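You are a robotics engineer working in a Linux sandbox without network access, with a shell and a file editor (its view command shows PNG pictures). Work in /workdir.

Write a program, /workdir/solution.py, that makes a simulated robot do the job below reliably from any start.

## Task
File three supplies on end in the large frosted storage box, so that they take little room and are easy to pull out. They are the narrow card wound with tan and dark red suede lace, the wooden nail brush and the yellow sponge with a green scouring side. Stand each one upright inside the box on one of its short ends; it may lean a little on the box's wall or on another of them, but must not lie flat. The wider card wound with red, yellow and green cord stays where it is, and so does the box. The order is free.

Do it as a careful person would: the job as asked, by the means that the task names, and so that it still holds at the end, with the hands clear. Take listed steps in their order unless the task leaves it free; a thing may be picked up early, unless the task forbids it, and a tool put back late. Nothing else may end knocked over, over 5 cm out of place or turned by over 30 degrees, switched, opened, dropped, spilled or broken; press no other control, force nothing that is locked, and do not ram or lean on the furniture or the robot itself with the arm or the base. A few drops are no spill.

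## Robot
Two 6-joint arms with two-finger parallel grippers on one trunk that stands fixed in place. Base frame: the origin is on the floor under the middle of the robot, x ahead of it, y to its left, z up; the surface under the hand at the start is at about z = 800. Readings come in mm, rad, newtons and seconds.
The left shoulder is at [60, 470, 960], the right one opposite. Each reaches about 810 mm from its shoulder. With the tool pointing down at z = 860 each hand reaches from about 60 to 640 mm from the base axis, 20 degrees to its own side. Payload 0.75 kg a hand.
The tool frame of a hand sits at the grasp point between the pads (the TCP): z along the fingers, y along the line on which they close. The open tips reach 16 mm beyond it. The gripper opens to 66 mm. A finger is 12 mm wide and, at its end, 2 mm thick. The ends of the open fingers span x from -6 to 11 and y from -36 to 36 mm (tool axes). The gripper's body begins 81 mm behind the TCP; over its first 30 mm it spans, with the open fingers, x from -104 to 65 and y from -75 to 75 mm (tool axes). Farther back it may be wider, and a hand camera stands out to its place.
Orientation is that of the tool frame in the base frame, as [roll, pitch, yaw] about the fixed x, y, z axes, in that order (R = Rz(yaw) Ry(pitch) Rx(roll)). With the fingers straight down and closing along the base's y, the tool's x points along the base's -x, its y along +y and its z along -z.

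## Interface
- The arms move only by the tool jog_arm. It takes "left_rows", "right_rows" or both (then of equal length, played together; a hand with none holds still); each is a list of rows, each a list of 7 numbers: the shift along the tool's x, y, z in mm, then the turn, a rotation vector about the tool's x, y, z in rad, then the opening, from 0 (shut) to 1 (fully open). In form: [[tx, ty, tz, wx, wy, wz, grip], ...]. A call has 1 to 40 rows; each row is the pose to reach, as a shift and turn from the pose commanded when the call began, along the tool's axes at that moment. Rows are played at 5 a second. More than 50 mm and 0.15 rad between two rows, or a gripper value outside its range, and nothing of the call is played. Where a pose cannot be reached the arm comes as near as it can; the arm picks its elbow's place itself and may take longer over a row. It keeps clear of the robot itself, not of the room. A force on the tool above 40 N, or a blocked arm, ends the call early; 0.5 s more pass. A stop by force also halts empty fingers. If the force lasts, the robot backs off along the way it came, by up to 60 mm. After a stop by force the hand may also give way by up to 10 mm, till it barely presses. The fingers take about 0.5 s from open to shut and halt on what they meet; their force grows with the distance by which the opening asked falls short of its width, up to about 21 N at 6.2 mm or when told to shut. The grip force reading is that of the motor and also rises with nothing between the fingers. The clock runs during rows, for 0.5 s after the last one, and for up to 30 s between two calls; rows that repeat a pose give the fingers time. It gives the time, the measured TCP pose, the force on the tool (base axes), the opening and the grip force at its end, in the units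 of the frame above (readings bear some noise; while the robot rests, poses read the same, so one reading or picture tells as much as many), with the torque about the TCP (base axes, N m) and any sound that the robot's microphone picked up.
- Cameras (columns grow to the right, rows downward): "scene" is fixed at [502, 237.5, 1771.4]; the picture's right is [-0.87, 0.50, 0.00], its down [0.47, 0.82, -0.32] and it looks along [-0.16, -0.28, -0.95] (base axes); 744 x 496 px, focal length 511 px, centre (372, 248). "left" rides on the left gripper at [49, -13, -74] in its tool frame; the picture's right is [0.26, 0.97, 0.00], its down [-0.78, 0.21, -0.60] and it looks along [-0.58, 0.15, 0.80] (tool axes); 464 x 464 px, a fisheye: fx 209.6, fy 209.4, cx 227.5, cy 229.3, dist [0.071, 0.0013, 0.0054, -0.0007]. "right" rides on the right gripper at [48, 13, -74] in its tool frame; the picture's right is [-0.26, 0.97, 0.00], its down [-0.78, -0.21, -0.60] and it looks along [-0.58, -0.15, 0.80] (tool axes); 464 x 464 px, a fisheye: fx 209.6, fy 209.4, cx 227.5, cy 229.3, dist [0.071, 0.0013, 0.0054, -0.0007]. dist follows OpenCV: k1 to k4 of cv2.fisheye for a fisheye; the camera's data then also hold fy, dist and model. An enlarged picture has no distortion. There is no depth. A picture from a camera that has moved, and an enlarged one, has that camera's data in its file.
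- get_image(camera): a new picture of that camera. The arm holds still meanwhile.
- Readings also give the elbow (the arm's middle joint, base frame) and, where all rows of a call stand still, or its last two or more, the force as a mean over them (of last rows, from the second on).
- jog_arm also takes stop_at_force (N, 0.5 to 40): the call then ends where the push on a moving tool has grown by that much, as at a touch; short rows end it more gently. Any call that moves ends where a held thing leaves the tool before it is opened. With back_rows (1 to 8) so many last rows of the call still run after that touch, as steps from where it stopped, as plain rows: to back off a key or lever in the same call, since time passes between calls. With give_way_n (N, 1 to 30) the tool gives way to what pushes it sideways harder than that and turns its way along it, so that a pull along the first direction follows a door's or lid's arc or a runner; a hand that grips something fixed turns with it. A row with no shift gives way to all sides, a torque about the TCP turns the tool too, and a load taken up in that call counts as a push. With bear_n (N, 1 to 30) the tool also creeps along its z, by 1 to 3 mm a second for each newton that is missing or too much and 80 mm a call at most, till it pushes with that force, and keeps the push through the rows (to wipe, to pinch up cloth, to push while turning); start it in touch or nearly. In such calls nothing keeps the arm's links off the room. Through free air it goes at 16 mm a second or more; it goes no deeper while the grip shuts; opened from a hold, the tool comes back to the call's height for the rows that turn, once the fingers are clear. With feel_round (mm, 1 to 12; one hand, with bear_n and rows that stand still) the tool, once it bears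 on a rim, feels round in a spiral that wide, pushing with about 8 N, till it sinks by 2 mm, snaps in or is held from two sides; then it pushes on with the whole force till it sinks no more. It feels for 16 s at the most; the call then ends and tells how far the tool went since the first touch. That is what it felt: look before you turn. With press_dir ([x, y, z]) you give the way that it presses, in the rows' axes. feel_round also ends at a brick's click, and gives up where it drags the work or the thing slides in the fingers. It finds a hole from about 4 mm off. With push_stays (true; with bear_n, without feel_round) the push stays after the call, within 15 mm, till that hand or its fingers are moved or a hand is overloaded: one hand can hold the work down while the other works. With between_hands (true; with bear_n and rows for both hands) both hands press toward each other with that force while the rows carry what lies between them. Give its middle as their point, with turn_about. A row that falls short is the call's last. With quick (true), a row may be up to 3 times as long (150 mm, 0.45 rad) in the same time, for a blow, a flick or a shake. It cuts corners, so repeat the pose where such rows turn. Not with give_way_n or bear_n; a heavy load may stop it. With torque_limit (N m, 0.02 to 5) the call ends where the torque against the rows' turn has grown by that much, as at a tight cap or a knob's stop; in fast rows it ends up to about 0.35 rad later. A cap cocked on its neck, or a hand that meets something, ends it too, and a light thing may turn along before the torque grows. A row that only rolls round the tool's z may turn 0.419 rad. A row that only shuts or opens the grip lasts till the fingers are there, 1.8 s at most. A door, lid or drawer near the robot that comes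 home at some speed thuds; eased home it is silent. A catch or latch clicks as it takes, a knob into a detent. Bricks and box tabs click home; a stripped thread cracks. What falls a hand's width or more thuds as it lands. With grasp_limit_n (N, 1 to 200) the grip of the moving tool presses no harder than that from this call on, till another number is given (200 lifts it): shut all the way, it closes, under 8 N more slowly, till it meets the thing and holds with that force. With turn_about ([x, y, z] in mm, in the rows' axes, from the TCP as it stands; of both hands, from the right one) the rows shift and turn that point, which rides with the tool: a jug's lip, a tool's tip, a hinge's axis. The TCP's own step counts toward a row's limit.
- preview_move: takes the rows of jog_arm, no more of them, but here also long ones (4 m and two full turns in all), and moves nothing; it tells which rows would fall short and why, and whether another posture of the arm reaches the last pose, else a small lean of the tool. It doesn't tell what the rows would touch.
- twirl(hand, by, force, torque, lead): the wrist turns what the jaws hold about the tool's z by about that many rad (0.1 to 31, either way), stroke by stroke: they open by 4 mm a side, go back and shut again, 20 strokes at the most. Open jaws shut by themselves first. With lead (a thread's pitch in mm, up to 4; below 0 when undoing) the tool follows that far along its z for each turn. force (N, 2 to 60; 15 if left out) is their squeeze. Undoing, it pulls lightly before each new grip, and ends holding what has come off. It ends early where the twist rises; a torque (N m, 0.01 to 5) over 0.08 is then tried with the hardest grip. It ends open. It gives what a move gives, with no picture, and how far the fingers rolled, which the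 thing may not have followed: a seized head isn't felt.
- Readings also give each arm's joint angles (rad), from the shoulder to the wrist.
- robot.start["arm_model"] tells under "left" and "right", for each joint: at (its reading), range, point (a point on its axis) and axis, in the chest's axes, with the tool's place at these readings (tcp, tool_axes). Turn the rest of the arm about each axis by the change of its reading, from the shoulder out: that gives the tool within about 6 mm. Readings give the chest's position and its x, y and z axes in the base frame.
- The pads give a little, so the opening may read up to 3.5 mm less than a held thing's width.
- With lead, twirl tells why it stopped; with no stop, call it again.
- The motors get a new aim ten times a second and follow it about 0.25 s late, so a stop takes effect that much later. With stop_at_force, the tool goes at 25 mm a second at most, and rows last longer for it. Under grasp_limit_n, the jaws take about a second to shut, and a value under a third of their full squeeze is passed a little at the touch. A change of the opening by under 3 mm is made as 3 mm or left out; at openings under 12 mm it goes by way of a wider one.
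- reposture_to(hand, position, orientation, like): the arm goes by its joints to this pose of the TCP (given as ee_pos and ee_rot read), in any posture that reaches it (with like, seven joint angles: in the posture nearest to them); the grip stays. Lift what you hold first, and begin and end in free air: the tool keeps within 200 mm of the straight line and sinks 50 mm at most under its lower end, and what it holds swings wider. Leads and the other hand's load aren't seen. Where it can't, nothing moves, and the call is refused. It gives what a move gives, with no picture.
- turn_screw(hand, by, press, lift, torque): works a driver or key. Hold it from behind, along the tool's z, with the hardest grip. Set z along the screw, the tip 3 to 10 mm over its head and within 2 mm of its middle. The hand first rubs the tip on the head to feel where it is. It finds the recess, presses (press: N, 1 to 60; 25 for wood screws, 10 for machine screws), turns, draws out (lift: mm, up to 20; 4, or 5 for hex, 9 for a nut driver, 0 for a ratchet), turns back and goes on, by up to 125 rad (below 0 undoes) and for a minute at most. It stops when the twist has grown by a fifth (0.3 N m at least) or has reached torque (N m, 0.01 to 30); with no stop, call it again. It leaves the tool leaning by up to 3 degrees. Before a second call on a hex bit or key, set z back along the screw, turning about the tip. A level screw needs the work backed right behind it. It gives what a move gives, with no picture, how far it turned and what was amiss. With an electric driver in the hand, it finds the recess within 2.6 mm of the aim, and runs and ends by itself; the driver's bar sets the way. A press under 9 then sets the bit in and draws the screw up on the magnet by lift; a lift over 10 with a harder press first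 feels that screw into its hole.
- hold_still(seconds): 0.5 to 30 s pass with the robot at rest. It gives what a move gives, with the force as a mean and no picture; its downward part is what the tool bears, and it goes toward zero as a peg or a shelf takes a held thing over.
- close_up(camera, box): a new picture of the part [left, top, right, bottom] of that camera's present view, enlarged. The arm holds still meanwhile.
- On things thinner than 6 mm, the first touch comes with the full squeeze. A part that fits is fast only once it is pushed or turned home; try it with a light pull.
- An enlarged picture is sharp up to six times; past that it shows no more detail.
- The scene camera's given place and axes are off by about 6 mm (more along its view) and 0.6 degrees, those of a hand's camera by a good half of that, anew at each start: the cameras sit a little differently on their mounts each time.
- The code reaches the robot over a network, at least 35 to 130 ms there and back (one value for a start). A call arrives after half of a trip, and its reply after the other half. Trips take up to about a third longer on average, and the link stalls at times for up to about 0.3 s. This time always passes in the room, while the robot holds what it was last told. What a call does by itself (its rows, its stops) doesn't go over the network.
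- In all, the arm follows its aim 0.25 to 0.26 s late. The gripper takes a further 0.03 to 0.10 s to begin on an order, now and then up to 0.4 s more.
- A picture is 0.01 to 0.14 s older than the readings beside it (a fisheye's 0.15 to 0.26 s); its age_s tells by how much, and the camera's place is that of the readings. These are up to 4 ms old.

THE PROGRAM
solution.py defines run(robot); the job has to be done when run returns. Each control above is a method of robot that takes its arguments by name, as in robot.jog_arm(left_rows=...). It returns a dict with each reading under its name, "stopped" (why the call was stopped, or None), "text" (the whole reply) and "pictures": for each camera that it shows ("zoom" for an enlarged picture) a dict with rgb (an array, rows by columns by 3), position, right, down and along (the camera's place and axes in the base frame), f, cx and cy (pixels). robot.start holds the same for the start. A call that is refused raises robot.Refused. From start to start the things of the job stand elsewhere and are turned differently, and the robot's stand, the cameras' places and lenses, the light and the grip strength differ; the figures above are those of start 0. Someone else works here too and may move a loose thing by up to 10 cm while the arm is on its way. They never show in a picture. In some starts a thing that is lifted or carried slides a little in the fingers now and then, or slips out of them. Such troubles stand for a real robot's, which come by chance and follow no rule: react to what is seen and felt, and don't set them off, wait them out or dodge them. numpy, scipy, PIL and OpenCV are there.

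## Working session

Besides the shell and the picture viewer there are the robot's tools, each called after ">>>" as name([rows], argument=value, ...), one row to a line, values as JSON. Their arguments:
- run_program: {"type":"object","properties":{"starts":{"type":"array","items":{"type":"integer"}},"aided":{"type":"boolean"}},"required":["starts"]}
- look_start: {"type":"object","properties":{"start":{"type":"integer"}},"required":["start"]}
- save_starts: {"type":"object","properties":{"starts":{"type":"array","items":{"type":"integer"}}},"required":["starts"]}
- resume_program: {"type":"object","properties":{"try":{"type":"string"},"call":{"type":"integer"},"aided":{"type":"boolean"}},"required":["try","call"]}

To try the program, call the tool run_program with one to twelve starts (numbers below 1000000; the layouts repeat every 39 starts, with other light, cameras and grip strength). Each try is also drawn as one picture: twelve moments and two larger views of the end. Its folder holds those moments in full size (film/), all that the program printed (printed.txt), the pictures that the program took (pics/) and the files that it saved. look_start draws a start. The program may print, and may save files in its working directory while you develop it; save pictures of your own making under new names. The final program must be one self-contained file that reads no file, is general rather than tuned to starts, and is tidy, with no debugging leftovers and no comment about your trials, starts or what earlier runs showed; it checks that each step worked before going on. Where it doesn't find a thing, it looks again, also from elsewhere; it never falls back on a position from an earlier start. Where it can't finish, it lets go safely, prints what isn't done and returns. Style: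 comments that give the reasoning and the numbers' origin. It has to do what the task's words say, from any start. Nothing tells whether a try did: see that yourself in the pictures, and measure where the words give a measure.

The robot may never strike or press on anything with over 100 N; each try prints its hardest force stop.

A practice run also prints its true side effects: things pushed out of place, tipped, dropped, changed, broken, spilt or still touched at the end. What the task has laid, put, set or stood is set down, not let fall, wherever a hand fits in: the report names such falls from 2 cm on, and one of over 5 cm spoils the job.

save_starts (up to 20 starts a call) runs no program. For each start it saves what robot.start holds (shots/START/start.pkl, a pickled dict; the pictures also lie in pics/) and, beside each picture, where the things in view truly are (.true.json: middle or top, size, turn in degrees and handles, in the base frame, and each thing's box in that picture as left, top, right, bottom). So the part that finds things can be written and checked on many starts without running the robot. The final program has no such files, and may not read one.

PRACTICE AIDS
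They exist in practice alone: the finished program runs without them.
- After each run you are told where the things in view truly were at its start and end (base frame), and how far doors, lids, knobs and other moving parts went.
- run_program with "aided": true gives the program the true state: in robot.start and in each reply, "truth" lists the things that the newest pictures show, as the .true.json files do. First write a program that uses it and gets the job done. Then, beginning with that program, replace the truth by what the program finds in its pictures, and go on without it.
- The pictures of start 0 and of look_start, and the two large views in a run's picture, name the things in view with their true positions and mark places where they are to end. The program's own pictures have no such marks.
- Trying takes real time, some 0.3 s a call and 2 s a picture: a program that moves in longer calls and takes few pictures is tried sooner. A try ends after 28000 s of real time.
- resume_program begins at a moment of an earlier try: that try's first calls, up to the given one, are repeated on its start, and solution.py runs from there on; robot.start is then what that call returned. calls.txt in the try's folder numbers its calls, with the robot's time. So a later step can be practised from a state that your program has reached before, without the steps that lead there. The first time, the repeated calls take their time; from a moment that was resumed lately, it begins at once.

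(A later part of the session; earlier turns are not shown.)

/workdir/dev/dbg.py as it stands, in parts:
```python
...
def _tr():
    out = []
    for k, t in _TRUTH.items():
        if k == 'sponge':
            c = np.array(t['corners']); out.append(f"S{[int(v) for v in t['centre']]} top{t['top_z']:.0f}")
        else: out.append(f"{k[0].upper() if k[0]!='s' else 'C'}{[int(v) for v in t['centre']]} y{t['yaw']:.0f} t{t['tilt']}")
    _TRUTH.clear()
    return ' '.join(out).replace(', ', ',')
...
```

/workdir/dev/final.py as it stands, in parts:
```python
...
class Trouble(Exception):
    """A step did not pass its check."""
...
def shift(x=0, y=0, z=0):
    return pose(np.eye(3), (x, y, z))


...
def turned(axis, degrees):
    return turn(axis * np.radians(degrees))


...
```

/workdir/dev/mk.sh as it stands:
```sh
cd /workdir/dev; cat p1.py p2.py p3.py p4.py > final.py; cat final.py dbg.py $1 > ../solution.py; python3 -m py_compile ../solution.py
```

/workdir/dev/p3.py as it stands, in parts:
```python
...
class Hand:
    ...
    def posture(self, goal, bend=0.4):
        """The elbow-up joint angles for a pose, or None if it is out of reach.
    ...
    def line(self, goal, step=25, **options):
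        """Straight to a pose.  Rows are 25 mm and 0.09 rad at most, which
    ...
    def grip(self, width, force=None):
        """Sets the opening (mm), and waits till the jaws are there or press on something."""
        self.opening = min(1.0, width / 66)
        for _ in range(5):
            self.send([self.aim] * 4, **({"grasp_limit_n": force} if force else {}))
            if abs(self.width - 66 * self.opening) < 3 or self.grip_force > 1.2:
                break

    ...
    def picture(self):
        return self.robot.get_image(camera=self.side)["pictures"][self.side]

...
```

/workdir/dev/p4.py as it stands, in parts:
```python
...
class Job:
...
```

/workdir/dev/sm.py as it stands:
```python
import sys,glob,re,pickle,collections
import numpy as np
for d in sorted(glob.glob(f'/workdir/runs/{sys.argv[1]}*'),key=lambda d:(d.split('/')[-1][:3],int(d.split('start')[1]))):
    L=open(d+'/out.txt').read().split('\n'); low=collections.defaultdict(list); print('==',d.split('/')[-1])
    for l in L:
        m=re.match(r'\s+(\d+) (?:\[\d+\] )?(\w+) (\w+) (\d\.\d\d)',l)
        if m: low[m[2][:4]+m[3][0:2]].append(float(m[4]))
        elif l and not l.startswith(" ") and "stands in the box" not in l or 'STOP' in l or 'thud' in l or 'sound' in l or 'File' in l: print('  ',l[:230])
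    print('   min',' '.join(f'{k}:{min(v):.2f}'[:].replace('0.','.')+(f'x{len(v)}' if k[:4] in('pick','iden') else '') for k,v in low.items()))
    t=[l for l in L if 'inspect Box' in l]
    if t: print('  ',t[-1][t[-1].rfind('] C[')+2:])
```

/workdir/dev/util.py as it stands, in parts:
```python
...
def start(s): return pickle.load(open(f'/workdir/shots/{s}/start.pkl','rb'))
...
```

>>> run_program(starts=[30,32,33,35,36,38,43,44,51], aided=true)

```text
start 30: the program ran to its end; ended at 312 s after 170 calls; force stops 0; side effects: none; picture: runs/029_start30/film.png
truly, at the start (base frame, mm): suede lace card middle [309.0, 153.0, 812.0], turned -74.0 degrees; frosted storage box top [357.0, -259.0, 803.0], turned -64.0 degrees; nail brush middle [304.0, 418.0, 817.0], turned -77.0 degrees; sponge middle [407.0, 373.0, 816.0]; frosted storage box middle [357.0, -259.0, 852.0], turned -64.0 degrees; polishing cloth middle [618.0, 110.0, 813.0], its own corners [[680.0, 95.0, 811.0], [662.0, 156.0, 815.0], [549.0, 143.0, 811.0], [571.0, 61.0, 811.0]], 46% lying open; copper ring middle [572.0, 545.0, 807.0], turned -90.0 degrees; rouge cloth middle [624.0, 115.0, 813.0], its own corners [[689.0, 102.0, 813.0], [670.0, 156.0, 813.0], [561.0, 127.0, 814.0], [575.0, 72.0, 813.0]], 100% lying open; ring dish middle [590.0, 550.0, 808.0], turned -90.0 degrees; gold ring middle [606.0, 536.0, 807.0], turned -90.0 degrees; silver ring middle [598.0, 568.0, 807.0], turned -90.0 degrees; clear cord bag middle [701.0, -2.0, 822.0]; leather cord card middle [730.0, 15.0, 817.0], turned -90.0 degrees; brass bangle middle [700.0, 515.0, 808.0], turned -90.0 degrees; silver chain spool middle [731.0, 118.0, 829.0], turned -90.0 degrees; silver display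 tray middle [595.0, 685.0, 804.0], turned -86.0 degrees
truly, at the end (base frame, mm): suede lace card middle [456.0, -369.0, 857.0], turned -155.0 degrees; frosted storage box top [357.0, -259.0, 803.0], turned -63.0 degrees; nail brush middle [388.0, -396.0, 851.0], turned -63.0 degrees; sponge middle [429.0, -320.0, 851.0]; frosted storage box middle [357.0, -259.0, 852.0], turned -63.0 degrees; polishing cloth middle [618.0, 110.0, 813.0], its own corners [[680.0, 95.0, 811.0], [662.0, 156.0, 815.0], [549.0, 143.0, 811.0], [571.0, 61.0, 811.0]], 46% lying open; rouge cloth middle [624.0, 115.0, 813.0], its own corners [[689.0, 102.0, 813.0], [670.0, 156.0, 813.0], [561.0, 127.0, 814.0], [575.0, 72.0, 813.0]], 100% lying open; coil winder crank middle [703.0, -370.0, 903.0], turned to 0.0 degrees (shut 0.0, open 360.0); gold chain spool middle [724.0, 199.0, 834.0], turned -90.0 degrees; copper wire reel middle [734.0, -320.0, 848.0], turned to 0.0 degrees (shut 0.0, open 360.0); silver chain spool middle [731.0, 118.0, 829.0], turned -90.0 degrees
truly, parts that move: spray bottle trigger turns from 0 (shut) to 20 (open) degrees: -0 at the start, -0 to -0 on the way, -0 at the end; coil winder crank turns from 0 (shut) to 360 (open) degrees: 0 at the start, 0 to 0 on the way, 0 at the end; copper wire reel turns from 0 (shut) to 360 (open) degrees: 0 at the start, 0 to 0 on the way, 0 at the end; punch guide turns from 0 (shut) to 100 (open) degrees: -0 at the start, -0 to -0 on the way, -0 at the end; hole press ram slides from 0 (shut) to 28 (open) mm: 0 at the start, 0 to 0 on the way, 0 at the end

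start 32: the program ran to its end; ended at 325 s after 173 calls; force stops 0; side effects: none; picture: runs/029_start32/film.png
truly, at the start (base frame, mm): suede lace card middle [415.0, 175.0, 812.0], turned -85.0 degrees; frosted storage box top [400.0, -158.0, 803.0], turned -85.0 degrees; nail brush middle [351.0, 375.0, 817.0], turned 54.0 degrees; sponge middle [452.0, 441.0, 816.0]; frosted storage box middle [400.0, -158.0, 852.0], turned -85.0 degrees; polishing cloth middle [618.0, 160.0, 813.0], its own corners [[680.0, 145.0, 811.0], [662.0, 206.0, 815.0], [549.0, 193.0, 811.0], [571.0, 111.0, 811.0]], 46% lying open; rouge cloth middle [624.0, 165.0, 813.0], its own corners [[690.0, 152.0, 813.0], [670.0, 206.0, 813.0], [561.0, 177.0, 814.0], [575.0, 122.0, 813.0]], 100% lying open; clear cord bag middle [701.0, 48.0, 822.0]
truly, at the end (base frame, mm): suede lace card middle [453.0, -295.0, 857.0], turned -174.0 degrees; frosted storage box top [400.0, -158.0, 803.0], turned -85.0 degrees; nail brush middle [379.0, -295.0, 850.0], turned 95.0 degrees; sponge middle [446.0, -244.0, 851.0]; frosted storage box middle [400.0, -158.0, 852.0], turned -85.0 degrees; polishing cloth middle [618.0, 160.0, 813.0], its own corners [[680.0, 145.0, 811.0], [662.0, 206.0, 815.0], [549.0, 193.0, 811.0], [571.0, 111.0, 811.0]], 46% lying open; rouge cloth middle [624.0, 165.0, 813.0], its own corners [[690.0, 152.0, 813.0], [670.0, 206.0, 813.0], [561.0, 177.0, 814.0], [575.0, 122.0, 813.0]], 100% lying open; coil winder crank middle [703.0, -320.0, 903.0], turned to 0.0 degrees (shut 0.0, open 360.0); copper wire reel middle [734.0, -270.0, 848.0], turned to 0.0 degrees (shut 0.0, open 360.0); gold chain spool middle [724.0, 249.0, 834.0], turned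 -90.0 degrees; silver chain spool middle [731.0, 168.0, 829.0], turned -90.0 degrees; clear cord bag middle [701.0, 48.0, 822.0]; leather cord card middle [730.0, 65.0, 817.0], turned -90.0 degrees
truly, parts that move: spray bottle trigger turns from 0 (shut) to 20 (open) degrees: -0 at the start, -0 to -0 on the way, -0 at the end; coil winder crank turns from 0 (shut) to 360 (open) degrees: 0 at the start, 0 to 0 on the way, 0 at the end; copper wire reel turns from 0 (shut) to 360 (open) degrees: 0 at the start, 0 to 0 on the way, 0 at the end; hole press ram slides from 0 (shut) to 28 (open) mm: 0 at the start, 0 to 0 on the way, 0 at the end; punch case lid turns from 0 (shut) to 105 (open) degrees: -0 at the start, -0 to -0 on the way, -0 at the end; punch guide turns from 0 (shut) to 100 (open) degrees: -0 at the start, -0 to -0 on the way, -0 at the end; ultrasonic cleaner start key slides from 0 (shut) to 2 (open) mm: -0 at the start, -0 to -0 on the way, -0 at the end

start 33: the program ran to its end; ended at 305 s after 166 calls; force stops 0; side effects: none; picture: runs/029_start33/film.png
truly, at the start (base frame, mm): suede lace card middle [286.0, 96.0, 812.0], turned 116.0 degrees; frosted storage box top [390.0, -275.0, 803.0], turned -102.0 degrees; nail brush middle [342.0, 214.0, 817.0], turned 2.0 degrees; sponge middle [425.0, 363.0, 816.0]; frosted storage box middle [390.0, -275.0, 852.0], turned -102.0 degrees; copper ring middle [572.0, 495.0, 807.0], turned -90.0 degrees; ring dish middle [590.0, 500.0, 808.0], turned -90.0 degrees; polishing cloth middle [618.0, 60.0, 813.0], its own corners [[680.0, 45.0, 811.0], [662.0, 106.0, 815.0], [549.0, 93.0, 811.0], [571.0, 11.0, 811.0]], 46% lying open; brass bangle middle [700.0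, 465.0, 808.0], turned -90.0 degrees
truly, at the end (base frame, mm): suede lace card middle [400.0, -422.0, 857.0], turned 167.0 degrees; frosted storage box top [390.0, -275.0, 803.0], turned -102.0 degrees; nail brush middle [329.0, -401.0, 851.0], turned 78.0 degrees; sponge middle [411.0, -365.0, 851.0]; frosted storage box middle [390.0, -275.0, 852.0], turned -102.0 degrees; coil winder crank middle [703.0, -420.0, 903.0], turned to 0.0 degrees (shut 0.0, open 360.0); polishing cloth middle [618.0, 60.0, 813.0], its own corners [[680.0, 45.0, 811.0], [662.0, 106.0, 815.0], [549.0, 93.0, 811.0], [571.0, 11.0, 811.0]], 46% lying open; copper ring middle [572.0, 495.0, 807.0], turned -90.0 degrees; copper wire reel middle [734.0, -370.0, 848.0], turned to 0.0 degrees (shut 0.0, open 360.0); ring dish middle [590.0, 500.0, 808.0], turned -90.0 degrees; clear cord bag middle [701.0, -52.0, 822.0]; silver chain spool middle [731.0, 68.0, 829.0], turned -90.0 degrees
truly, parts that move: spray bottle trigger turns from 0 (shut) to 20 (open) degrees: -0 at the start, -0 to -0 on the way, -0 at the end; copper wire reel turns from 0 (shut) to 360 (open) degrees: 0 at the start, 0 to 0 on the way, 0 at the end; coil winder crank turns from 0 (shut) to 360 (open) degrees: 0 at the start, 0 to 0 on the way, 0 at the end; punch guide turns from 0 (shut) to 100 (open) degrees: -0 at the start, -0 to -0 on the way, -0 at the end; ultrasonic cleaner start key slides from 0 (shut) to 2 (open) mm: -0 at the start, -0 to -0 on the way, -0 at the end

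start 35: the program ran to its end; ended at 313 s after 178 calls; force stops 0; side effects: none; picture: runs/029_start35/film.png
truly, at the start (base frame, mm): suede lace card middle [324.0, 67.0, 812.0], turned -168.0 degrees; nail brush middle [320.0, 411.0, 817.0], turned 40.0 degrees; sponge middle [393.0, 263.0, 816.0]; frosted storage box middle [389.0, -179.0, 852.0], turned 94.0 degrees; polishing cloth middle [618.0, 110.0, 813.0], its own corners [[680.0, 95.0, 811.0], [662.0, 156.0, 815.0], [549.0, 143.0, 811.0], [571.0, 61.0, 811.0]], 46% lying open; copper ring middle [572.0, 545.0, 807.0], turned -90.0 degrees; rouge cloth middle [624.0, 115.0, 813.0], its own corners [[689.0, 102.0, 813.0], [670.0, 156.0, 813.0], [561.0, 127.0, 814.0], [575.0, 72.0, 813.0]], 100% lying open; ring dish middle [590.0, 550.0, 808.0], turned -90.0 degrees; gold ring middle [606.0, 536.0, 807.0], turned -90.0 degrees; silver ring middle [598.0, 568.0, 807.0], turned -90.0 degrees; clear cord bag middle [701.0, -2.0, 822.0]
truly, at the end (base frame, mm): suede lace card middle [440.0, -318.0, 857.0], turned -176.0 degrees; frosted storage box top [389.0, -179.0, 803.0], turned 94.0 degrees; nail brush middle [366.0, -316.0, 850.0], turned 94.0 degrees; sponge middle [435.0, -263.0, 851.0]; frosted storage box middle [389.0, -179.0, 852.0], turned 94.0 degrees; polishing cloth middle [618.0, 110.0, 813.0], its own corners [[680.0, 95.0, 811.0], [662.0, 156.0, 815.0], [549.0, 143.0, 811.0], [571.0, 61.0, 811.0]], 46% lying open; rouge cloth middle [624.0, 115.0, 813.0], its own corners [[689.0, 102.0, 813.0], [670.0, 156.0, 813.0], [561.0, 127.0, 814.0], [575.0, 72.0, 813.0]], 100% lying open; coil winder crank middle [703.0, -370.0, 903.0], turned to 0.0 degrees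 (shut 0.0, open 360.0); gold chain spool middle [724.0, 199.0, 834.0], turned -90.0 degrees; copper wire reel middle [734.0, -320.0, 848.0], turned to 0.0 degrees (shut 0.0, open 360.0); clear cord bag middle [701.0, -2.0, 822.0]; silver chain spool middle [731.0, 118.0, 829.0], turned -90.0 degrees
truly, parts that move: spray bottle trigger turns from 0 (shut) to 20 (open) degrees: -0 at the start, -0 to -0 on the way, -0 at the end; coil winder crank turns from 0 (shut) to 360 (open) degrees: 0 at the start, 0 to 0 on the way, 0 at the end; copper wire reel turns from 0 (shut) to 360 (open) degrees: 0 at the start, 0 to 0 on the way, 0 at the end; punch guide turns from 0 (shut) to 100 (open) degrees: -0 at the start, -0 to -0 on the way, -0 at the end

start 36: the program ran to its end; ended at 318 s after 164 calls; force stops 0; side effects: none; picture: runs/029_start36/film.png
truly, at the start (base frame, mm): suede lace card middle [275.0, 249.0, 812.0], turned 75.0 degrees; frosted storage box top [300.0, -153.0, 803.0], turned -81.0 degrees; nail brush middle [234.0, 440.0, 817.0], turned -107.0 degrees; sponge middle [389.0, 439.0, 816.0]; frosted storage box middle [300.0, -153.0, 852.0], turned -81.0 degrees; polishing cloth middle [568.0, 160.0, 813.0], its own corners [[630.0, 145.0, 811.0], [612.0, 206.0, 815.0], [499.0, 193.0, 811.0], [521.0, 111.0, 811.0]], 46% lying open; rouge cloth middle [574.0, 165.0, 813.0], its own corners [[640.0, 152.0, 813.0], [620.0, 206.0, 813.0], [511.0, 177.0, 814.0], [525.0, 122.0, 813.0]], 100% lying open; clear cord bag middle [651.0, 48.0, 822.0]; copper ring middle [522.0, 595.0, 807.0], turned -90.0 degrees; leather cord card middle [680.0, 65.0, 817.0], turned -90.0 degrees; gold ring middle [556.0,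 586.0, 807.0], turned -90.0 degrees; ring dish middle [540.0, 600.0, 808.0], turned -90.0 degrees; silver ring middle [548.0, 618.0, 807.0], turned -90.0 degrees; silver chain spool middle [681.0, 168.0, 829.0], turned -90.0 degrees; brass bangle middle [650.0, 565.0, 808.0], turned -90.0 degrees; gold chain spool middle [674.0, 249.0, 834.0], turned -90.0 degrees
truly, at the end (base frame, mm): suede lace card middle [361.0, -287.0, 857.0], turned -171.0 degrees; frosted storage box top [300.0, -153.0, 803.0], turned -81.0 degrees; nail brush middle [289.0, -291.0, 850.0], turned -81.0 degrees; sponge middle [351.0, -226.0, 851.0]; frosted storage box middle [300.0, -153.0, 852.0], turned -81.0 degrees; polishing cloth middle [568.0, 160.0, 813.0], its own corners [[630.0, 145.0, 811.0], [612.0, 206.0, 815.0], [499.0, 193.0, 811.0], [521.0, 111.0, 811.0]], 46% lying open; rouge cloth middle [574.0, 165.0, 813.0], its own corners [[640.0, 152.0, 813.0], [620.0, 206.0, 813.0], [511.0, 177.0, 814.0], [525.0, 122.0, 813.0]], 100% lying open; gold chain spool middle [674.0, 249.0, 834.0], turned -90.0 degrees; silver chain spool middle [681.0, 168.0, 829.0], turned -90.0 degrees; clear cord bag middle [651.0, 48.0, 822.0]; coil winder crank middle [653.0, -320.0, 903.0], turned to 0.0 degrees (shut 0.0, open 360.0); leather cord card middle [680.0, 65.0, 817.0], turned -90.0 degrees; punch case lid middle [776.0, 264.0, 857.0], turned to -0.0 degrees (shut 0.0, open 105.0); letter punch middle [768.0, 201.0, 836.0], turned -79.0 degrees; copper wire reel middle [684.0, -270.0, 848.0], turned to 0.0 degrees (shut 0.0, open 360.0); letter punch middle [770.0, 186.0, 836.0], turned -79.0 degrees
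truly, parts that move: spray bottle trigger turns from 0 (shut) to 20 (open) degrees: -0 at the start, -0 to -0 on the way, -0 at the end; coil winder crank turns from 0 (shut) to 360 (open) degrees: 0 at the start, 0 to 0 on the way, 0 at the end; copper wire reel turns from 0 (shut) to 360 (open) degrees: 0 at the start, 0 to 0 on the way, 0 at the end; hole press ram slides from 0 (shut) to 28 (open) mm: 0 at the start, 0 to 0 on the way, 0 at the end; punch case lid turns from 0 (shut) to 105 (open) degrees: -0 at the start, -0 to -0 on the way, -0 at the end; punch guide turns from 0 (shut) to 100 (open) degrees: -0 at the start, -0 to -0 on the way, -0 at the end; ultrasonic cleaner start key slides from 0 (shut) to 2 (open) mm: -0 at the start, -0 to -0 on the way, -0 at the end

start 38: the program ran to its end; ended at 370 s after 198 calls; force stops 0; side effects: none; picture: runs/029_start38/film.png
truly, at the start (base frame, mm): suede lace card middle [258.0, 218.0, 812.0], turned -76.0 degrees; frosted storage box top [322.0, -254.0, 803.0], turned 102.0 degrees; nail brush middle [232.0, 391.0, 817.0], turned -40.0 degrees; sponge middle [412.0, 275.0, 816.0]; frosted storage box middle [322.0, -254.0, 852.0], turned 102.0 degrees; copper ring middle [522.0, 545.0, 807.0], turned -90.0 degrees; ring dish middle [540.0, 550.0, 808.0], turned -90.0 degrees; gold ring middle [556.0, 536.0, 807.0], turned -90.0 degrees; silver ring middle [548.0, 568.0, 807.0], turned -90.0 degrees; polishing cloth middle [568.0, 110.0, 813.0], its own corners [[630.0, 95.0, 811.0], [612.0, 156.0, 815.0], [499.0, 143.0, 811.0], [521.0, 61.0, 811.0]], 46% lying open; rouge cloth middle [574.0, 115.0, 813.0], its own corners [[639.0, 102.0, 813.0], [620.0, 156.0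, 813.0], [511.0, 127.0, 814.0], [525.0, 72.0, 813.0]], 100% lying open; brass bangle middle [650.0, 515.0, 808.0], turned -90.0 degrees; clear cord bag middle [651.0, -2.0, 822.0]; silver display tray middle [545.0, 685.0, 804.0], turned -86.0 degrees; leather cord card middle [680.0, 16.0, 817.0], turned -90.0 degrees; gold chain spool middle [674.0, 199.0, 834.0], turned -90.0 degrees
truly, at the end (base frame, mm): suede lace card middle [387.0, -384.0, 857.0], turned -167.0 degrees; frosted storage box top [322.0, -254.0, 803.0], turned 102.0 degrees; nail brush middle [318.0, -392.0, 850.0], turned 102.0 degrees; sponge middle [378.0, -330.0, 851.0]; frosted storage box middle [322.0, -254.0, 852.0], turned 102.0 degrees; polishing cloth middle [568.0, 110.0, 813.0], its own corners [[630.0, 95.0, 811.0], [612.0, 156.0, 815.0], [499.0, 143.0, 811.0], [521.0, 61.0, 811.0]], 46% lying open; rouge cloth middle [574.0, 115.0, 813.0], its own corners [[639.0, 102.0, 813.0], [620.0, 156.0, 813.0], [511.0, 127.0, 814.0], [525.0, 72.0, 813.0]], 100% lying open; gold chain spool middle [674.0, 199.0, 834.0], turned -90.0 degrees; silver chain spool middle [681.0, 118.0, 829.0], turned -90.0 degrees; copper wire reel middle [684.0, -320.0, 848.0], turned to 0.0 degrees (shut 0.0, open 360.0); clear cord bag middle [651.0, -2.0, 822.0]; leather cord card middle [680.0, 16.0, 817.0], turned -90.0 degrees; ring dish middle [540.0, 550.0, 808.0], turned -90.0 degrees; punch case lid middle [776.0, 214.0, 857.0], turned to -0.0 degrees (shut 0.0, open 105.0); letter punch middle [765.0, 166.0, 836.0], turned -79.0 degrees; hammer middle [525.0, -500.0, 816.0], turned -90.0 degrees
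truly, parts that move: spray bottle trigger turns from 0 (shut) to 20 (open) degrees: -0 at the start, -0 to -0 on the way, -0 at the end; coil winder crank turns from 0 (shut) to 360 (open) degrees: 0 at the start, 0 to 0 on the way, 0 at the end; copper wire reel turns from 0 (shut) to 360 (open) degrees: 0 at the start, 0 to 0 on the way, 0 at the end; hole press ram slides from 0 (shut) to 28 (open) mm: 0 at the start, 0 to 0 on the way, 0 at the end; hole press lever turns from 0 (shut) to 123 (open) degrees: -0 at the start, -0 to -0 on the way, -0 at the end; punch case lid turns from 0 (shut) to 105 (open) degrees: -0 at the start, -0 to -0 on the way, -0 at the end; punch guide turns from 0 (shut) to 100 (open) degrees: -0 at the start, -0 to -0 on the way, -0 at the end

start 43: the program ran to its end; ended at 402 s after 226 calls; force stops 0; side effects: none; picture: runs/029_start43/film.png
truly, at the start (base frame, mm): suede lace card middle [401.0, 58.0, 812.0], turned 89.0 degrees; frosted storage box top [319.0, -186.0, 803.0], turned -113.0 degrees; nail brush middle [262.0, 263.0, 817.0], turned -112.0 degrees; sponge middle [408.0, 195.0, 816.0]; coil winder crank middle [653.0, -420.0, 903.0], turned to 0.0 degrees (shut 0.0, open 360.0); hammer middle [525.0, -550.0, 816.0], turned -90.0 degrees; gold ring middle [556.0, 486.0, 807.0], turned -90.0 degrees; ring dish middle [540.0, 500.0, 808.0], turned -90.0 degrees; frosted storage box middle [319.0, -186.0, 852.0], turned -113.0 degrees; copper wire reel middle [684.0, -370.0, 848.0], turned to 0.0 degrees (shut 0.0, open 360.0); brass bangle middle [650.0, 465.0, 808.0], turned -90.0 degrees; punch guide middle [685.0, -595.0, 836.0], turned to -0.0 degrees (shut 0.0, open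 100.0); stamping jig middle [680.0, -595.0, 821.0], turned -90.0 degrees; gold chain spool middle [674.0, 149.0, 834.0], turned -90.0 degrees; polishing cloth middle [568.0, 60.0, 813.0], its own corners [[630.0, 45.0, 811.0], [612.0, 106.0, 815.0], [499.0, 93.0, 811.0], [521.0, 11.0, 811.0]], 46% lying open; rouge cloth middle [574.0, 65.0, 813.0], its own corners [[639.0, 52.0, 813.0], [620.0, 106.0, 813.0], [511.0, 77.0, 814.0], [525.0, 22.0, 813.0]], 100% lying open
truly, at the end (base frame, mm): suede lace card middle [304.0, -332.0, 857.0], turned 157.0 degrees; frosted storage box top [319.0, -186.0, 803.0], turned -113.0 degrees; nail brush middle [235.0, -297.0, 850.0], turned -113.0 degrees; sponge middle [322.0, -276.0, 851.0]; frosted storage box middle [319.0, -186.0, 852.0], turned -113.0 degrees; polishing cloth middle [568.0, 60.0, 813.0], its own corners [[630.0, 45.0, 811.0], [612.0, 106.0, 815.0], [499.0, 93.0, 811.0], [521.0, 11.0, 811.0]], 46% lying open; rouge cloth middle [574.0, 65.0, 813.0], its own corners [[639.0, 52.0, 813.0], [620.0, 106.0, 813.0], [511.0, 77.0, 814.0], [525.0, 22.0, 813.0]], 100% lying open; gold chain spool middle [674.0, 149.0, 834.0], turned -90.0 degrees; ring dish middle [540.0, 500.0, 808.0], turned -90.0 degrees; silver chain spool middle [681.0, 68.0, 829.0], turned -90.0 degrees; clear cord bag middle [651.0, -52.0, 822.0]; coil winder crank middle [653.0, -420.0, 903.0], turned to 0.0 degrees (shut 0.0, open 360.0); brass bangle middle [650.0, 465.0, 808.0], turned -90.0 degrees; leather cord card middle [680.0, -34.0, 817.0], turned -90.0 degrees; copper wire reel middle [684.0, -370.0, 848.0], turned to 0.0 degrees (shut 0.0, open 360.0); punch case lid middle [776.0, 164.0, 857.0], turned to -0.0 degrees (shut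 0.0, open 105.0)
truly, parts that move: coil winder crank turns from 0 (shut) to 360 (open) degrees: 0 at the start, 0 to 0 on the way, 0 at the end; copper wire reel turns from 0 (shut) to 360 (open) degrees: 0 at the start, 0 to 0 on the way, 0 at the end; punch guide turns from 0 (shut) to 100 (open) degrees: -0 at the start, -0 to -0 on the way, -0 at the end; spray bottle trigger turns from 0 (shut) to 20 (open) degrees: -0 at the start, -0 to -0 on the way, -0 at the end; hole press ram slides from 0 (shut) to 28 (open) mm: 0 at the start, 0 to 0 on the way, 0 at the end; punch case lid turns from 0 (shut) to 105 (open) degrees: -0 at the start, -0 to -0 on the way, -0 at the end

start 44: the program ran to its end; ended at 316 s after 168 calls; force stops 0; side effects: none; picture: runs/029_start44/film.png
truly, at the start (base frame, mm): suede lace card middle [409.0, 207.0, 812.0], turned 60.0 degrees; frosted storage box top [394.0, -80.0, 803.0], turned 110.0 degrees; nail brush middle [317.0, 397.0, 817.0], turned 92.0 degrees; sponge middle [448.0, 397.0, 816.0]; frosted storage box middle [394.0, -80.0, 852.0], turned 110.0 degrees; copper ring middle [622.0, 545.0, 807.0], turned -90.0 degrees; ring dish middle [640.0, 550.0, 808.0], turned -90.0 degrees; silver ring middle [648.0, 568.0, 807.0], turned -90.0 degrees; gold ring middle [656.0, 536.0, 807.0], turned -90.0 degrees; polishing cloth middle [668.0, 110.0, 813.0], its own corners [[730.0, 95.0, 811.0], [712.0, 156.0, 815.0], [599.0, 143.0, 811.0], [621.0, 61.0, 811.0]], 46% lying open; rouge cloth middle [674.0, 115.0, 813.0], its own corners [[739.0, 102.0, 813.0], [720.0, 156.0, 813.0], [611.0, 127.0, 814.0], [625.0, 72.0, 813.0]], 100% lying open; silver display tray middle [645.0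, 685.0, 804.0], turned -86.0 degrees
truly, at the end (base frame, mm): suede lace card middle [479.0, -200.0, 857.0], turned -160.0 degrees; frosted storage box top [394.0, -80.0, 803.0], turned 110.0 degrees; nail brush middle [406.0, -220.0, 850.0], turned 110.0 degrees; sponge middle [461.0, -148.0, 851.0]; frosted storage box middle [394.0, -80.0, 852.0], turned 110.0 degrees; polishing cloth middle [668.0, 110.0, 813.0], its own corners [[730.0, 95.0, 811.0], [712.0, 156.0, 815.0], [599.0, 143.0, 811.0], [621.0, 61.0, 811.0]], 46% lying open; rouge cloth middle [674.0, 115.0, 813.0], its own corners [[739.0, 102.0, 813.0], [720.0, 156.0, 813.0], [611.0, 127.0, 814.0], [625.0, 72.0, 813.0]], 100% lying open; clear cord bag middle [751.0, -2.0, 822.0]
truly, parts that move: spray bottle trigger turns from 0 (shut) to 20 (open) degrees: -0 at the start, -0 to -0 on the way, -0 at the end; coil winder crank turns from 0 (shut) to 360 (open) degrees: 0 at the start, 0 to 0 on the way, 0 at the end; copper wire reel turns from 0 (shut) to 360 (open) degrees: 0 at the start, 0 to 0 on the way, 0 at the end

start 51: the program ran to its end; ended at 328 s after 165 calls; force stops 0; side effects: none; picture: runs/029_start51/film.png
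truly, at the start (base frame, mm): suede lace card middle [455.0, 120.0, 812.0], turned -157.0 degrees; frosted storage box top [400.0, -175.0, 803.0], turned 67.0 degrees; nail brush middle [333.0, 300.0, 817.0], turned 112.0 degrees; sponge middle [465.0, 417.0, 816.0]; frosted storage box middle [400.0, -175.0, 852.0], turned 67.0 degrees; polishing cloth middle [668.0, 160.0, 813.0], its own corners [[730.0, 145.0, 811.0], [712.0, 206.0, 815.0], [599.0, 193.0, 811.0], [621.0, 111.0, 811.0]], 46% lying open
truly, at the end (base frame, mm): suede lace card middle [385.0, -323.0, 857.0], turned 157.0 degrees; frosted storage box top [400.0, -175.0, 803.0], turned 68.0 degrees; nail brush middle [318.0, -286.0, 850.0], turned -112.0 degrees; sponge middle [404.0, -266.0, 851.0]; frosted storage box middle [400.0, -175.0, 852.0], turned 68.0 degrees; polishing cloth middle [668.0, 160.0, 813.0], its own corners [[730.0, 145.0, 811.0], [712.0, 206.0, 815.0], [599.0, 193.0, 811.0], [621.0, 111.0, 811.0]], 46% lying open; coil winder crank middle [753.0, -320.0, 903.0], turned to 0.0 degrees (shut 0.0, open 360.0); copper wire reel middle [784.0, -270.0, 848.0], turned to 0.0 degrees (shut 0.0, open 360.0)
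truly, parts that move: spray bottle trigger turns from 0 (shut) to 20 (open) degrees: -0 at the start, -0 to -0 on the way, -0 at the end; coil winder crank turns from 0 (shut) to 360 (open) degrees: 0 at the start, 0 to 0 on the way, 0 at the end; copper wire reel turns from 0 (shut) to 360 (open) degrees: 0 at the start, 0 to 0 on the way, 0 at the end; punch guide turns from 0 (shut) to 100 (open) degrees: -0 at the start, -0 to -0 on the way, -0 at the end
```

```bash
cd /workdir; python3 dev/sm.py 029 | grep -v "END\|C\[" | cut -c1-260
```

```text
== 029_start30
   min caliti:.96 findBo:.92 locaBo:.71 idenCa:.77x1 pickCa:.72x3 lhldCa:.66 handCa:.66 rhldCa:.76 stanBo:.72 inspBo:.80 inspCa:.94 idenSp:.95x1 pickSp:.99x3 lhldSp:.86 handSp:.98 rhldSp:.77 inspSp:.90 idenBr:.94x1 pickBr:.85x2 lhldBr:.72 handBr:1.00 rhldBr:.9
== 029_start32
   min caliti:.81 findBo:.94 locaBo:.59 idenCa:.75x1 pickCa:.67x3 lhldCa:.71 handCa:.77 rhldCa:.72 stanBo:.59 inspBo:.64 inspCa:.94 idenSp:.89x1 pickSp:.99x3 lhldSp:.88 handSp:.99 rhldSp:.67 inspSp:.87 idenBr:.87x1 pickBr:.77x3 lhldBr:.86 handBr:1.00 rhldBr:1.
== 029_start33
   min caliti:.97 findBo:.85 locaBo:.73 idenCa:.67x1 pickCa:.72x3 lhldCa:.69 handCa:.79 rhldCa:.86 stanBo:.65 inspBo:.78 inspCa:.95 idenSp:.92x1 pickSp:1.00x2 lhldSp:.86 handSp:.99 rhldSp:.77 inspSp:.85 idenBr:.90x1 pickBr:.66x3 lhldBr:.77 handBr:.99 rhldBr:.9
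== 029_start35
   min caliti:.95 findBo:.77 locaBo:.70 idenCa:.77x1 pickCa:.78x3 lhldCa:.71 handCa:.77 rhldCa:.81 stanBo:.59 inspBo:.69 inspCa:.93 idenSp:.90x1 pickSp:1.00x4 lhldSp:.89 handSp:1.00 rhldSp:.72 inspSp:.87 idenBr:.81x1 pickBr:.62x5 lhldBr:.89 handBr:1.00 rhldBr:
== 029_start36
   min caliti:.93 findBo:.93 locaBo:.86 idenCa:.77x1 pickCa:.82x2 lhldCa:.82 handCa:.85 rhldCa:.87 stanBo:.70 inspBo:.77 inspCa:.95 idenSp:.91x1 pickSp:1.00x3 lhldSp:.88 handSp:1.00 rhldSp:.78 inspSp:.88 idenBr:.82x1 pickBr:.86x2 lhldBr:.93 handBr:.99 rhldBr:.
== 029_start38
         [133] STOP stopped in row 6 (left hand): the held thing left the tool; the commanded pose is now the  line<line<pick<file
   nail brush: stopped in row 6 (left hand): the held thing left the tool; the commanded pose is now the measured one
   min caliti:.94 findBo:.76 locaBo:.58 idenCa:.72x1 pickCa:.64x4 lhldCa:.69 handCa:.85 rhldCa:.85 stanBo:.51 inspBo:.74 inspCa:.95 idenSp:.79x1 pickSp:1.00x2 lhldSp:.89 handSp:1.00 rhldSp:.71 inspSp:.89 idenBr:.87x2 pickBr:.72x6 lhldBr:.82 handBr:1.00 rhldBr:
== 029_start43
         [135] STOP stopped in row 7 (left hand): the held thing left the tool; the commanded pose is now the  line<line<pick<file
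   nail brush: stopped in row 7 (left hand): the held thing left the tool; the commanded pose is now the measured one
   nail brush: the left hand does not see it where it should be
   min caliti:.94 findBo:.89 locaBo:.76 idenCa:.72x1 pickCa:.71x3 lhldCa:.73 handCa:.82 rhldCa:.70 stanBo:.70 inspBo:.62 inspCa:.95 idenSp:.90x1 pickSp:1.00x3 lhldSp:.88 handSp:1.00 rhldSp:.80 inspSp:.88 idenBr:.86x3 pickBr:.05x8 lhldBr:.86 handBr:1.00 rhldBr:
== 029_start44
   min caliti:.87 findBo:.89 locaBo:.77 idenCa:.77x1 pickCa:.78x3 lhldCa:.72 handCa:.75 rhldCa:.81 stanBo:.76 inspBo:.80 inspCa:.96 idenSp:.91x1 pickSp:1.00x2 lhldSp:.86 handSp:1.00 rhldSp:.78 inspSp:.89 idenBr:.76x1 pickBr:.70x3 lhldBr:.81 handBr:1.00 rhldBr:
== 029_start51
   min caliti:.96 findBo:.96 locaBo:.82 idenCa:.81x1 pickCa:.77x2 lhldCa:.65 handCa:.69 rhldCa:.60 stanBo:.71 inspBo:.81 inspCa:.94 idenSp:.93x1 pickSp:1.00x3 lhldSp:.90 handSp:.96 rhldSp:.85 inspSp:.84 idenBr:.99x1 pickBr:.97x2 lhldBr:.94 handBr:.93 rhldBr:.7
```

```bash
cd /workdir/dev; cat > e10.py <<'EOF'

_ho = Job.hand_over; _DROPPED = set()
def hand_over(s, supply, held):
    if supply not in _DROPPED:
        _DROPPED.add(supply); left = s.left
        rng = np.random.default_rng(int(s.robot.start['left_ee_pos'][0] * 10) + len(_DROPPED))
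        here = left.pose
        left.line(shift(z=40) @ here)
        for _ in range(20):
            goal = shift(z=50) @ here @ turned(X, rng.choice([-1, 1]) * rng.uniform(55, 75)) 
            if left.posture(goal) is not None: break
        try: left.line(goal)
        except Trouble as why: print('inject', why)
        left.grip(66); left.line(shift(z=60) @ left.pose); left.picture(); print('DROP', _tr())
        raise Trouble('injected drop')
    return _ho(s, supply, held)
Job.hand_over = hand_over
EOF
sh mk.sh e10.py
```

```text
(no output)
```

>>> run_program(starts=[45,46,47,48], aided=true)

```text
start 45: the program ran to its end; ended at 453 s after 362 calls; force stops 0; side effects: none; picture: runs/030_start45/film.png
truly, at the start (base frame, mm): suede lace card middle [417.0, 35.0, 812.0], turned -112.0 degrees; frosted storage box top [438.0, -237.0, 803.0], turned -99.0 degrees; nail brush middle [345.0, 253.0, 817.0], turned -52.0 degrees; sponge middle [476.0, 198.0, 816.0]; frosted storage box middle [438.0, -237.0, 852.0], turned -99.0 degrees; polishing cloth middle [668.0, 60.0, 813.0], its own corners [[730.0, 45.0, 811.0], [712.0, 106.0, 815.0], [599.0, 93.0, 811.0], [621.0, 11.0, 811.0]], 46% lying open; rouge cloth middle [674.0, 65.0, 813.0], its own corners [[739.0, 52.0, 813.0], [720.0, 106.0, 813.0], [611.0, 77.0, 814.0], [625.0, 22.0, 813.0]], 100% lying open
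truly, at the end (base frame, mm): suede lace card middle [398.0, 77.0, 804.0], turned -125.0 degrees; frosted storage box top [438.0, -237.0, 803.0], turned -99.0 degrees; nail brush middle [345.0, 253.0, 817.0], turned -52.0 degrees; sponge middle [476.0, 198.0, 816.0]; polishing cloth middle [668.0, 60.0, 813.0], its own corners [[730.0, 45.0, 811.0], [712.0, 106.0, 815.0], [599.0, 93.0, 811.0], [621.0, 11.0, 811.0]], 46% lying open; rouge cloth middle [674.0, 65.0, 813.0], its own corners [[739.0, 52.0, 813.0], [720.0, 106.0, 813.0], [611.0, 77.0, 814.0], [625.0, 22.0, 813.0]], 100% lying open; frosted storage box middle [438.0, -237.0, 852.0], turned -99.0 degrees; clear cord bag middle [751.0, -52.0, 822.0]; gold chain spool middle [774.0, 149.0, 834.0], turned -90.0 degrees; silver chain spool middle [781.0, 68.0, 829.0], turned -90.0 degrees; leather cord card middle [780.0, -35.0, 817.0], turned -90.0 degrees; hammer middle [625.0, -550.0, 816.0], turned -90.0 degrees
truly, parts that move: spray bottle trigger turns from 0 (shut) to 20 (open) degrees: -0 at the start, -0 to -0 on the way, -0 at the end; coil winder crank turns from 0 (shut) to 360 (open) degrees: 0 at the start, 0 to 0 on the way, 0 at the end; copper wire reel turns from 0 (shut) to 360 (open) degrees: 0 at the start, 0 to 0 on the way, 0 at the end; punch case lid turns from 0 (shut) to 105 (open) degrees: -0 at the start, -0 to -0 on the way, -0 at the end

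start 46: the program ran to its end; ended at 1384 s after 547 calls; force stops 0; side effects: none; picture: runs/030_start46/film.png
truly, at the start (base frame, mm): suede lace card middle [260.0, 165.0, 812.0], turned 135.0 degrees; frosted storage box top [324.0, -99.0, 803.0], turned 70.0 degrees; nail brush middle [280.0, 280.0, 817.0], turned 0.0 degrees; sponge middle [284.0, 369.0, 816.0]; hammer middle [525.0, -500.0, 816.0], turned -90.0 degrees; coil winder crank middle [653.0, -370.0, 903.0], turned to 0.0 degrees (shut 0.0, open 360.0); punch guide middle [685.0, -545.0, 836.0], turned to -0.0 degrees (shut 0.0, open 100.0); copper ring middle [522.0, 545.0, 807.0], turned -90.0 degrees; stamping jig middle [680.0, -545.0, 821.0], turned -90.0 degrees; copper wire reel middle [684.0, -320.0, 848.0], turned to 0.0 degrees (shut 0.0, open 360.0); hole press ram middle [670.0, -700.0, 921.0], slid to 0.0 (shut 0.0, open 28.0); ring dish middle [540.0, 550.0, 808.0], turned -90.0 degrees; gold ring middle [556.0, 536.0, 807.0], turned -90.0 degrees; hole press lever middle [731.0, -667.0, 983.0], turned to -0.0 degrees (shut 0.0, open 123.0); silver ring middle [548.0, 568.0, 807.0], turned -90.0 degrees; pliers middle [541.0, -773.0, 808.0], turned 0.0 degrees
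truly, at the end (base frame, mm): suede lace card middle [292.0, -246.0, 855.0], turned -21.0 degrees; frosted storage box top [324.0, -99.0, 803.0], turned 70.0 degrees; nail brush middle [222.0, 306.0, 817.0], turned 138.0 degrees; sponge middle [327.0, -195.0, 851.0]; spray bottle trigger middle [515.0, 862.0, 1025.0], turned to -0.0 degrees (shut 0.0, open 20.0); spray bottle middle [515.0, 825.0, 935.0], turned -90.0 degrees; hammer middle [525.0, -500.0, 816.0], turned -90.0 degrees; copper ring middle [522.0, 545.0, 807.0], turned -90.0 degrees; silver display tray middle [545.0, 685.0, 804.0], turned -86.0 degrees; silver ring middle [548.0, 568.0, 807.0], turned -90.0 degrees; ring dish middle [540.0, 550.0, 808.0], turned -90.0 degrees; pliers middle [541.0, -773.0, 808.0], turned 0.0 degrees; gold ring middle [556.0, 536.0, 807.0], turned -90.0 degrees; measuring jug middle [560.0, 950.0, 872.0], turned 0.0 degrees
truly, parts that move: coil winder crank turns from 0 (shut) to 360 (open) degrees: 0 at the start, 0 to 0 on the way, 0 at the end; punch guide turns from 0 (shut) to 100 (open) degrees: -0 at the start, -0 to -0 on the way, -0 at the end; copper wire reel turns from 0 (shut) to 360 (open) degrees: 0 at the start, 0 to 0 on the way, 0 at the end; hole press ram slides from 0 (shut) to 28 (open) mm: 0 at the start, 0 to 0 on the way, 0 at the end; hole press lever turns from 0 (shut) to 123 (open) degrees: -0 at the start, -0 to -0 on the way, -0 at the end; spray bottle trigger turns from 0 (shut) to 20 (open) degrees: -0 at the start, -0 to -0 on the way, -0 at the end; ultrasonic cleaner lid turns from 0 (shut) to 98 (open) degrees: -0 at the start, -0 to -0 on the way, -0 at the end; punch case lid turns from 0 (shut) to 105 (open) degrees: -0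 at the start, -0 to -0 on the way, -0 at the end

start 47: the program ran to its end; ended at 1483 s after 512 calls; force stops 0; side effects: brush on the floor; picture: runs/030_start47/film.png
truly, at the start (base frame, mm): suede lace card middle [308.0, 86.0, 812.0], turned 180.0 degrees; frosted storage box top [332.0, -171.0, 803.0], turned 77.0 degrees; nail brush middle [302.0, 233.0, 817.0], turned -168.0 degrees; sponge middle [352.0, 324.0, 816.0]; frosted storage box middle [332.0, -171.0, 852.0], turned 77.0 degrees; polishing cloth middle [618.0, 60.0, 813.0], its own corners [[680.0, 45.0, 811.0], [662.0, 106.0, 815.0], [549.0, 93.0, 811.0], [571.0, 11.0, 811.0]], 46% lying open; rouge cloth middle [624.0, 65.0, 813.0], its own corners [[689.0, 52.0, 813.0], [670.0, 106.0, 813.0], [561.0, 77.0, 814.0], [575.0, 22.0, 813.0]], 100% lying open; copper ring middle [572.0, 495.0, 807.0], turned -90.0 degrees; ring dish middle [590.0, 500.0, 808.0], turned -90.0 degrees; gold ring middle [606.0, 486.0, 807.0], turned -90.0 degrees; clear cord bag middle [701.0, -52.0, 822.0]; leather cord card middle [730.0, -35.0, 817.0], turned -90.0 degrees; brass bangle middle [700.0, 465.0, 808.0], turned -90.0 degrees; silver chain spool middle [731.0, 68.0, 829.0], turned -90.0 degrees; silver display tray middle [595.0, 635.0, 804.0], turned -86.0 degrees; gold chain spool middle [724.0, 149.0, 834.0], turned -90.0 degrees
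truly, at the end (base frame, mm): suede lace card middle [346.0, -319.0, 857.0], turned 166.0 degrees; frosted storage box top [332.0, -171.0, 803.0], turned 77.0 degrees; nail brush middle [290.0, 401.0, 18.0], turned 152.0 degrees; sponge middle [349.0, -262.0, 851.0]; spray bottle middle [565.0, 775.0, 935.0], turned -90.0 degrees; hammer middle [575.0, -550.0, 816.0], turned -90.0 degrees; silver display tray middle [595.0, 635.0, 804.0], turned -86.0 degrees; copper ring middle [572.0, 495.0, 807.0], turned -90.0 degrees; silver ring middle [598.0, 518.0, 807.0], turned -90.0 degrees; ring dish middle [590.0, 500.0, 808.0], turned -90.0 degrees; pliers middle [591.0, -823.0, 808.0], turned 0.0 degrees; gold ring middle [606.0, 486.0, 807.0], turned -90.0 degrees; measuring jug middle [610.0, 900.0, 872.0], turned 0.0 degrees
truly, parts that move: spray bottle trigger turns from 0 (shut) to 20 (open) degrees: -0 at the start, -0 to -0 on the way, -0 at the end; coil winder crank turns from 0 (shut) to 360 (open) degrees: 0 at the start, 0 to 0 on the way, 0 at the end; copper wire reel turns from 0 (shut) to 360 (open) degrees: 0 at the start, 0 to 0 on the way, 0 at the end

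start 48: the program ran to its end; ended at 1479 s after 522 calls; force stops 0; side effects: suede card on the floor; picture: runs/030_start48/film.png
truly, at the start (base frame, mm): suede lace card middle [373.0, 118.0, 812.0], turned 29.0 degrees; frosted storage box top [384.0, -207.0, 803.0], turned -106.0 degrees; nail brush middle [365.0, 475.0, 817.0], turned -81.0 degrees; sponge middle [520.0, 312.0, 816.0]; frosted storage box middle [384.0, -207.0, 852.0], turned -106.0 degrees; copper ring middle [622.0, 595.0, 807.0], turned -90.0 degrees; ring dish middle [640.0, 600.0, 808.0], turned -90.0 degrees; gold ring middle [656.0, 586.0, 807.0], turned -90.0 degrees; silver ring middle [648.0, 618.0, 807.0], turned -90.0 degrees; polishing cloth middle [668.0, 160.0, 813.0], its own corners [[730.0, 145.0, 811.0], [712.0, 206.0, 815.0], [599.0, 193.0, 811.0], [621.0, 111.0, 811.0]], 46% lying open; rouge cloth middle [674.0, 165.0, 813.0], its own corners [[740.0, 152.0, 813.0], [720.0, 206.0, 813.0], [611.0, 177.0, 814.0], [625.0, 122.0, 813.0]], 100% lying open; brass bangle middle [750.0, 565.0, 808.0], turned -90.0 degrees
truly, at the end (base frame, mm): suede lace card middle [223.0, 49.0, 50.0], turned 175.0 degrees; frosted storage box top [384.0, -207.0, 803.0], turned -106.0 degrees; nail brush middle [315.0, -328.0, 850.0], turned -106.0 degrees; sponge middle [396.0, -300.0, 851.0]; hammer middle [625.0, -450.0, 816.0], turned -90.0 degrees; copper ring middle [622.0, 595.0, 807.0], turned -90.0 degrees; pliers middle [641.0, -723.0, 808.0], turned 0.0 degrees; spray bottle middle [615.0, 875.0, 935.0], turned -90.0 degrees; ring dish middle [640.0, 600.0, 808.0], turned -90.0 degrees; silver ring middle [648.0, 618.0, 807.0], turned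 -90.0 degrees
truly, parts that move: spray bottle trigger turns from 0 (shut) to 20 (open) degrees: -0 at the start, -0 to -0 on the way, -0 at the end; coil winder crank turns from 0 (shut) to 360 (open) degrees: 0 at the start, 0 to 0 on the way, 0 at the end; punch case lid turns from 0 (shut) to 105 (open) degrees: -0 at the start, -0 to -0 on the way, -0 at the end; copper wire reel turns from 0 (shut) to 360 (open) degrees: 0 at the start, 0 to 0 on the way, 0 at the end; punch guide turns from 0 (shut) to 100 (open) degrees: -0 at the start, -0 to -0 on the way, -0 at the end
```

```bash
cd /workdir; for s in 45 46 47 48; do echo == $s; grep -v "^ " runs/030_start$s/out.txt | cut -c1-190 | uniq -c | head -24; grep -i "File\|Error" runs/030_start$s/out.txt | head -8; done
```

```text
== 45
      1 DROP C[478,-17,804] y-127 t169 N[345,253,817] y-52 t0 S[476,198,816] top832 F[438,-237,852] y-99 t0
      1 suede lace card: injected drop
      2 sponge: row 1 steps farther than a row can; nothing moved
      2 nail brush: row 1 steps farther than a row can; nothing moved
      2 suede lace card: row 1 steps farther than a row can; nothing moved
      2 sponge: row 1 steps farther than a row can; nothing moved
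      2 nail brush: row 1 steps farther than a row can; nothing moved
      2 suede lace card: row 1 steps farther than a row can; nothing moved
      2 sponge: row 1 steps farther than a row can; nothing moved
      2 nail brush: row 1 steps farther than a row can; nothing moved
      2 suede lace card: row 1 steps farther than a row can; nothing moved
      2 sponge: row 1 steps farther than a row can; nothing moved
      2 nail brush: row 1 steps farther than a row can; nothing moved
      2 suede lace card: row 1 steps farther than a row can; nothing moved
      2 sponge: row 1 steps farther than a row can; nothing moved
      2 nail brush: row 1 steps farther than a row can; nothing moved
      1 suede lace card: NOT DONE
      1 sponge: NOT DONE
      1 nail brush: NOT DONE
      1 END []
== 46
      1 DROP C[223,205,819] y-24 t171 N[280,280,817] y0 t0 S[284,369,816] top832 F[324,-99,852] y70 t0
      1 suede lace card: injected drop
      1 suede lace card: the left hand does not see it where it should be
      1 DROP C[224,201,804] y-21 t169 N[280,280,817] y0 t0 S[280,380,976] top1014
      1 sponge: injected drop
      1 DROP C[224,200,804] y-22 t169 N[219,303,829] y141 t85 S[327,-195,851] top899 F[324,-99,852] y70 t0
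      1 nail brush: injected drop
      1 nail brush: neither hand can get at it where it lies
      1 nail brush: the left hand does not see it where it should be
      2 nail brush: neither hand can get at it where it lies
      1 nail brush: the left hand does not see it where it should be
      4 nail brush: neither hand can get at it where it lies
      1 suede lace card: stands in the box
      1 sponge: stands in the box
      1 nail brush: NOT DONE
      1 END ['Sponge', 'Card']
== 47
      1 suede lace card: row 7 steps farther than a row can; nothing moved
      1 sponge: row 9 steps farther than a row can; nothing moved
      1 DROP C[346,-319,857] y166 t79 N[290,401,18] y152 t90 S[349,-262,851] top899 F[332,-171,852] y77 t0
      1 nail brush: injected drop
      9 nail brush: neither hand can get at it where it lies
      1 suede lace card: stands in the box
      1 sponge: stands in the box
      1 nail brush: NOT DONE
      1 END ['Card', 'Sponge']
== 48
      1 DROP C[223,49,50] y175 t169 N[365,475,817] y-81 t0 S[520,312,816] top832 F[384,-207,852] y-106 t0
      1 suede lace card: injected drop
      1 suede lace card: neither hand can get at it where it lies
      1 sponge: row 9 steps farther than a row can; nothing moved
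      1 nail brush: row 10 steps farther than a row can; nothing moved
      2 suede lace card: neither hand can get at it where it lies
      1 suede lace card: the left hand does not see it where it should be
      1 suede lace card: it is not to be seen
      1 suede lace card: neither hand can get at it where it lies
      1 suede lace card: the left hand does not see it where it should be
      1 suede lace card: neither hand can get at it where it lies
      1 suede lace card: it is not to be seen
      1 suede lace card: NOT DONE
      1 sponge: stands in the box
      1 nail brush: stands in the box
      1 END ['Sponge', 'Brush']
```

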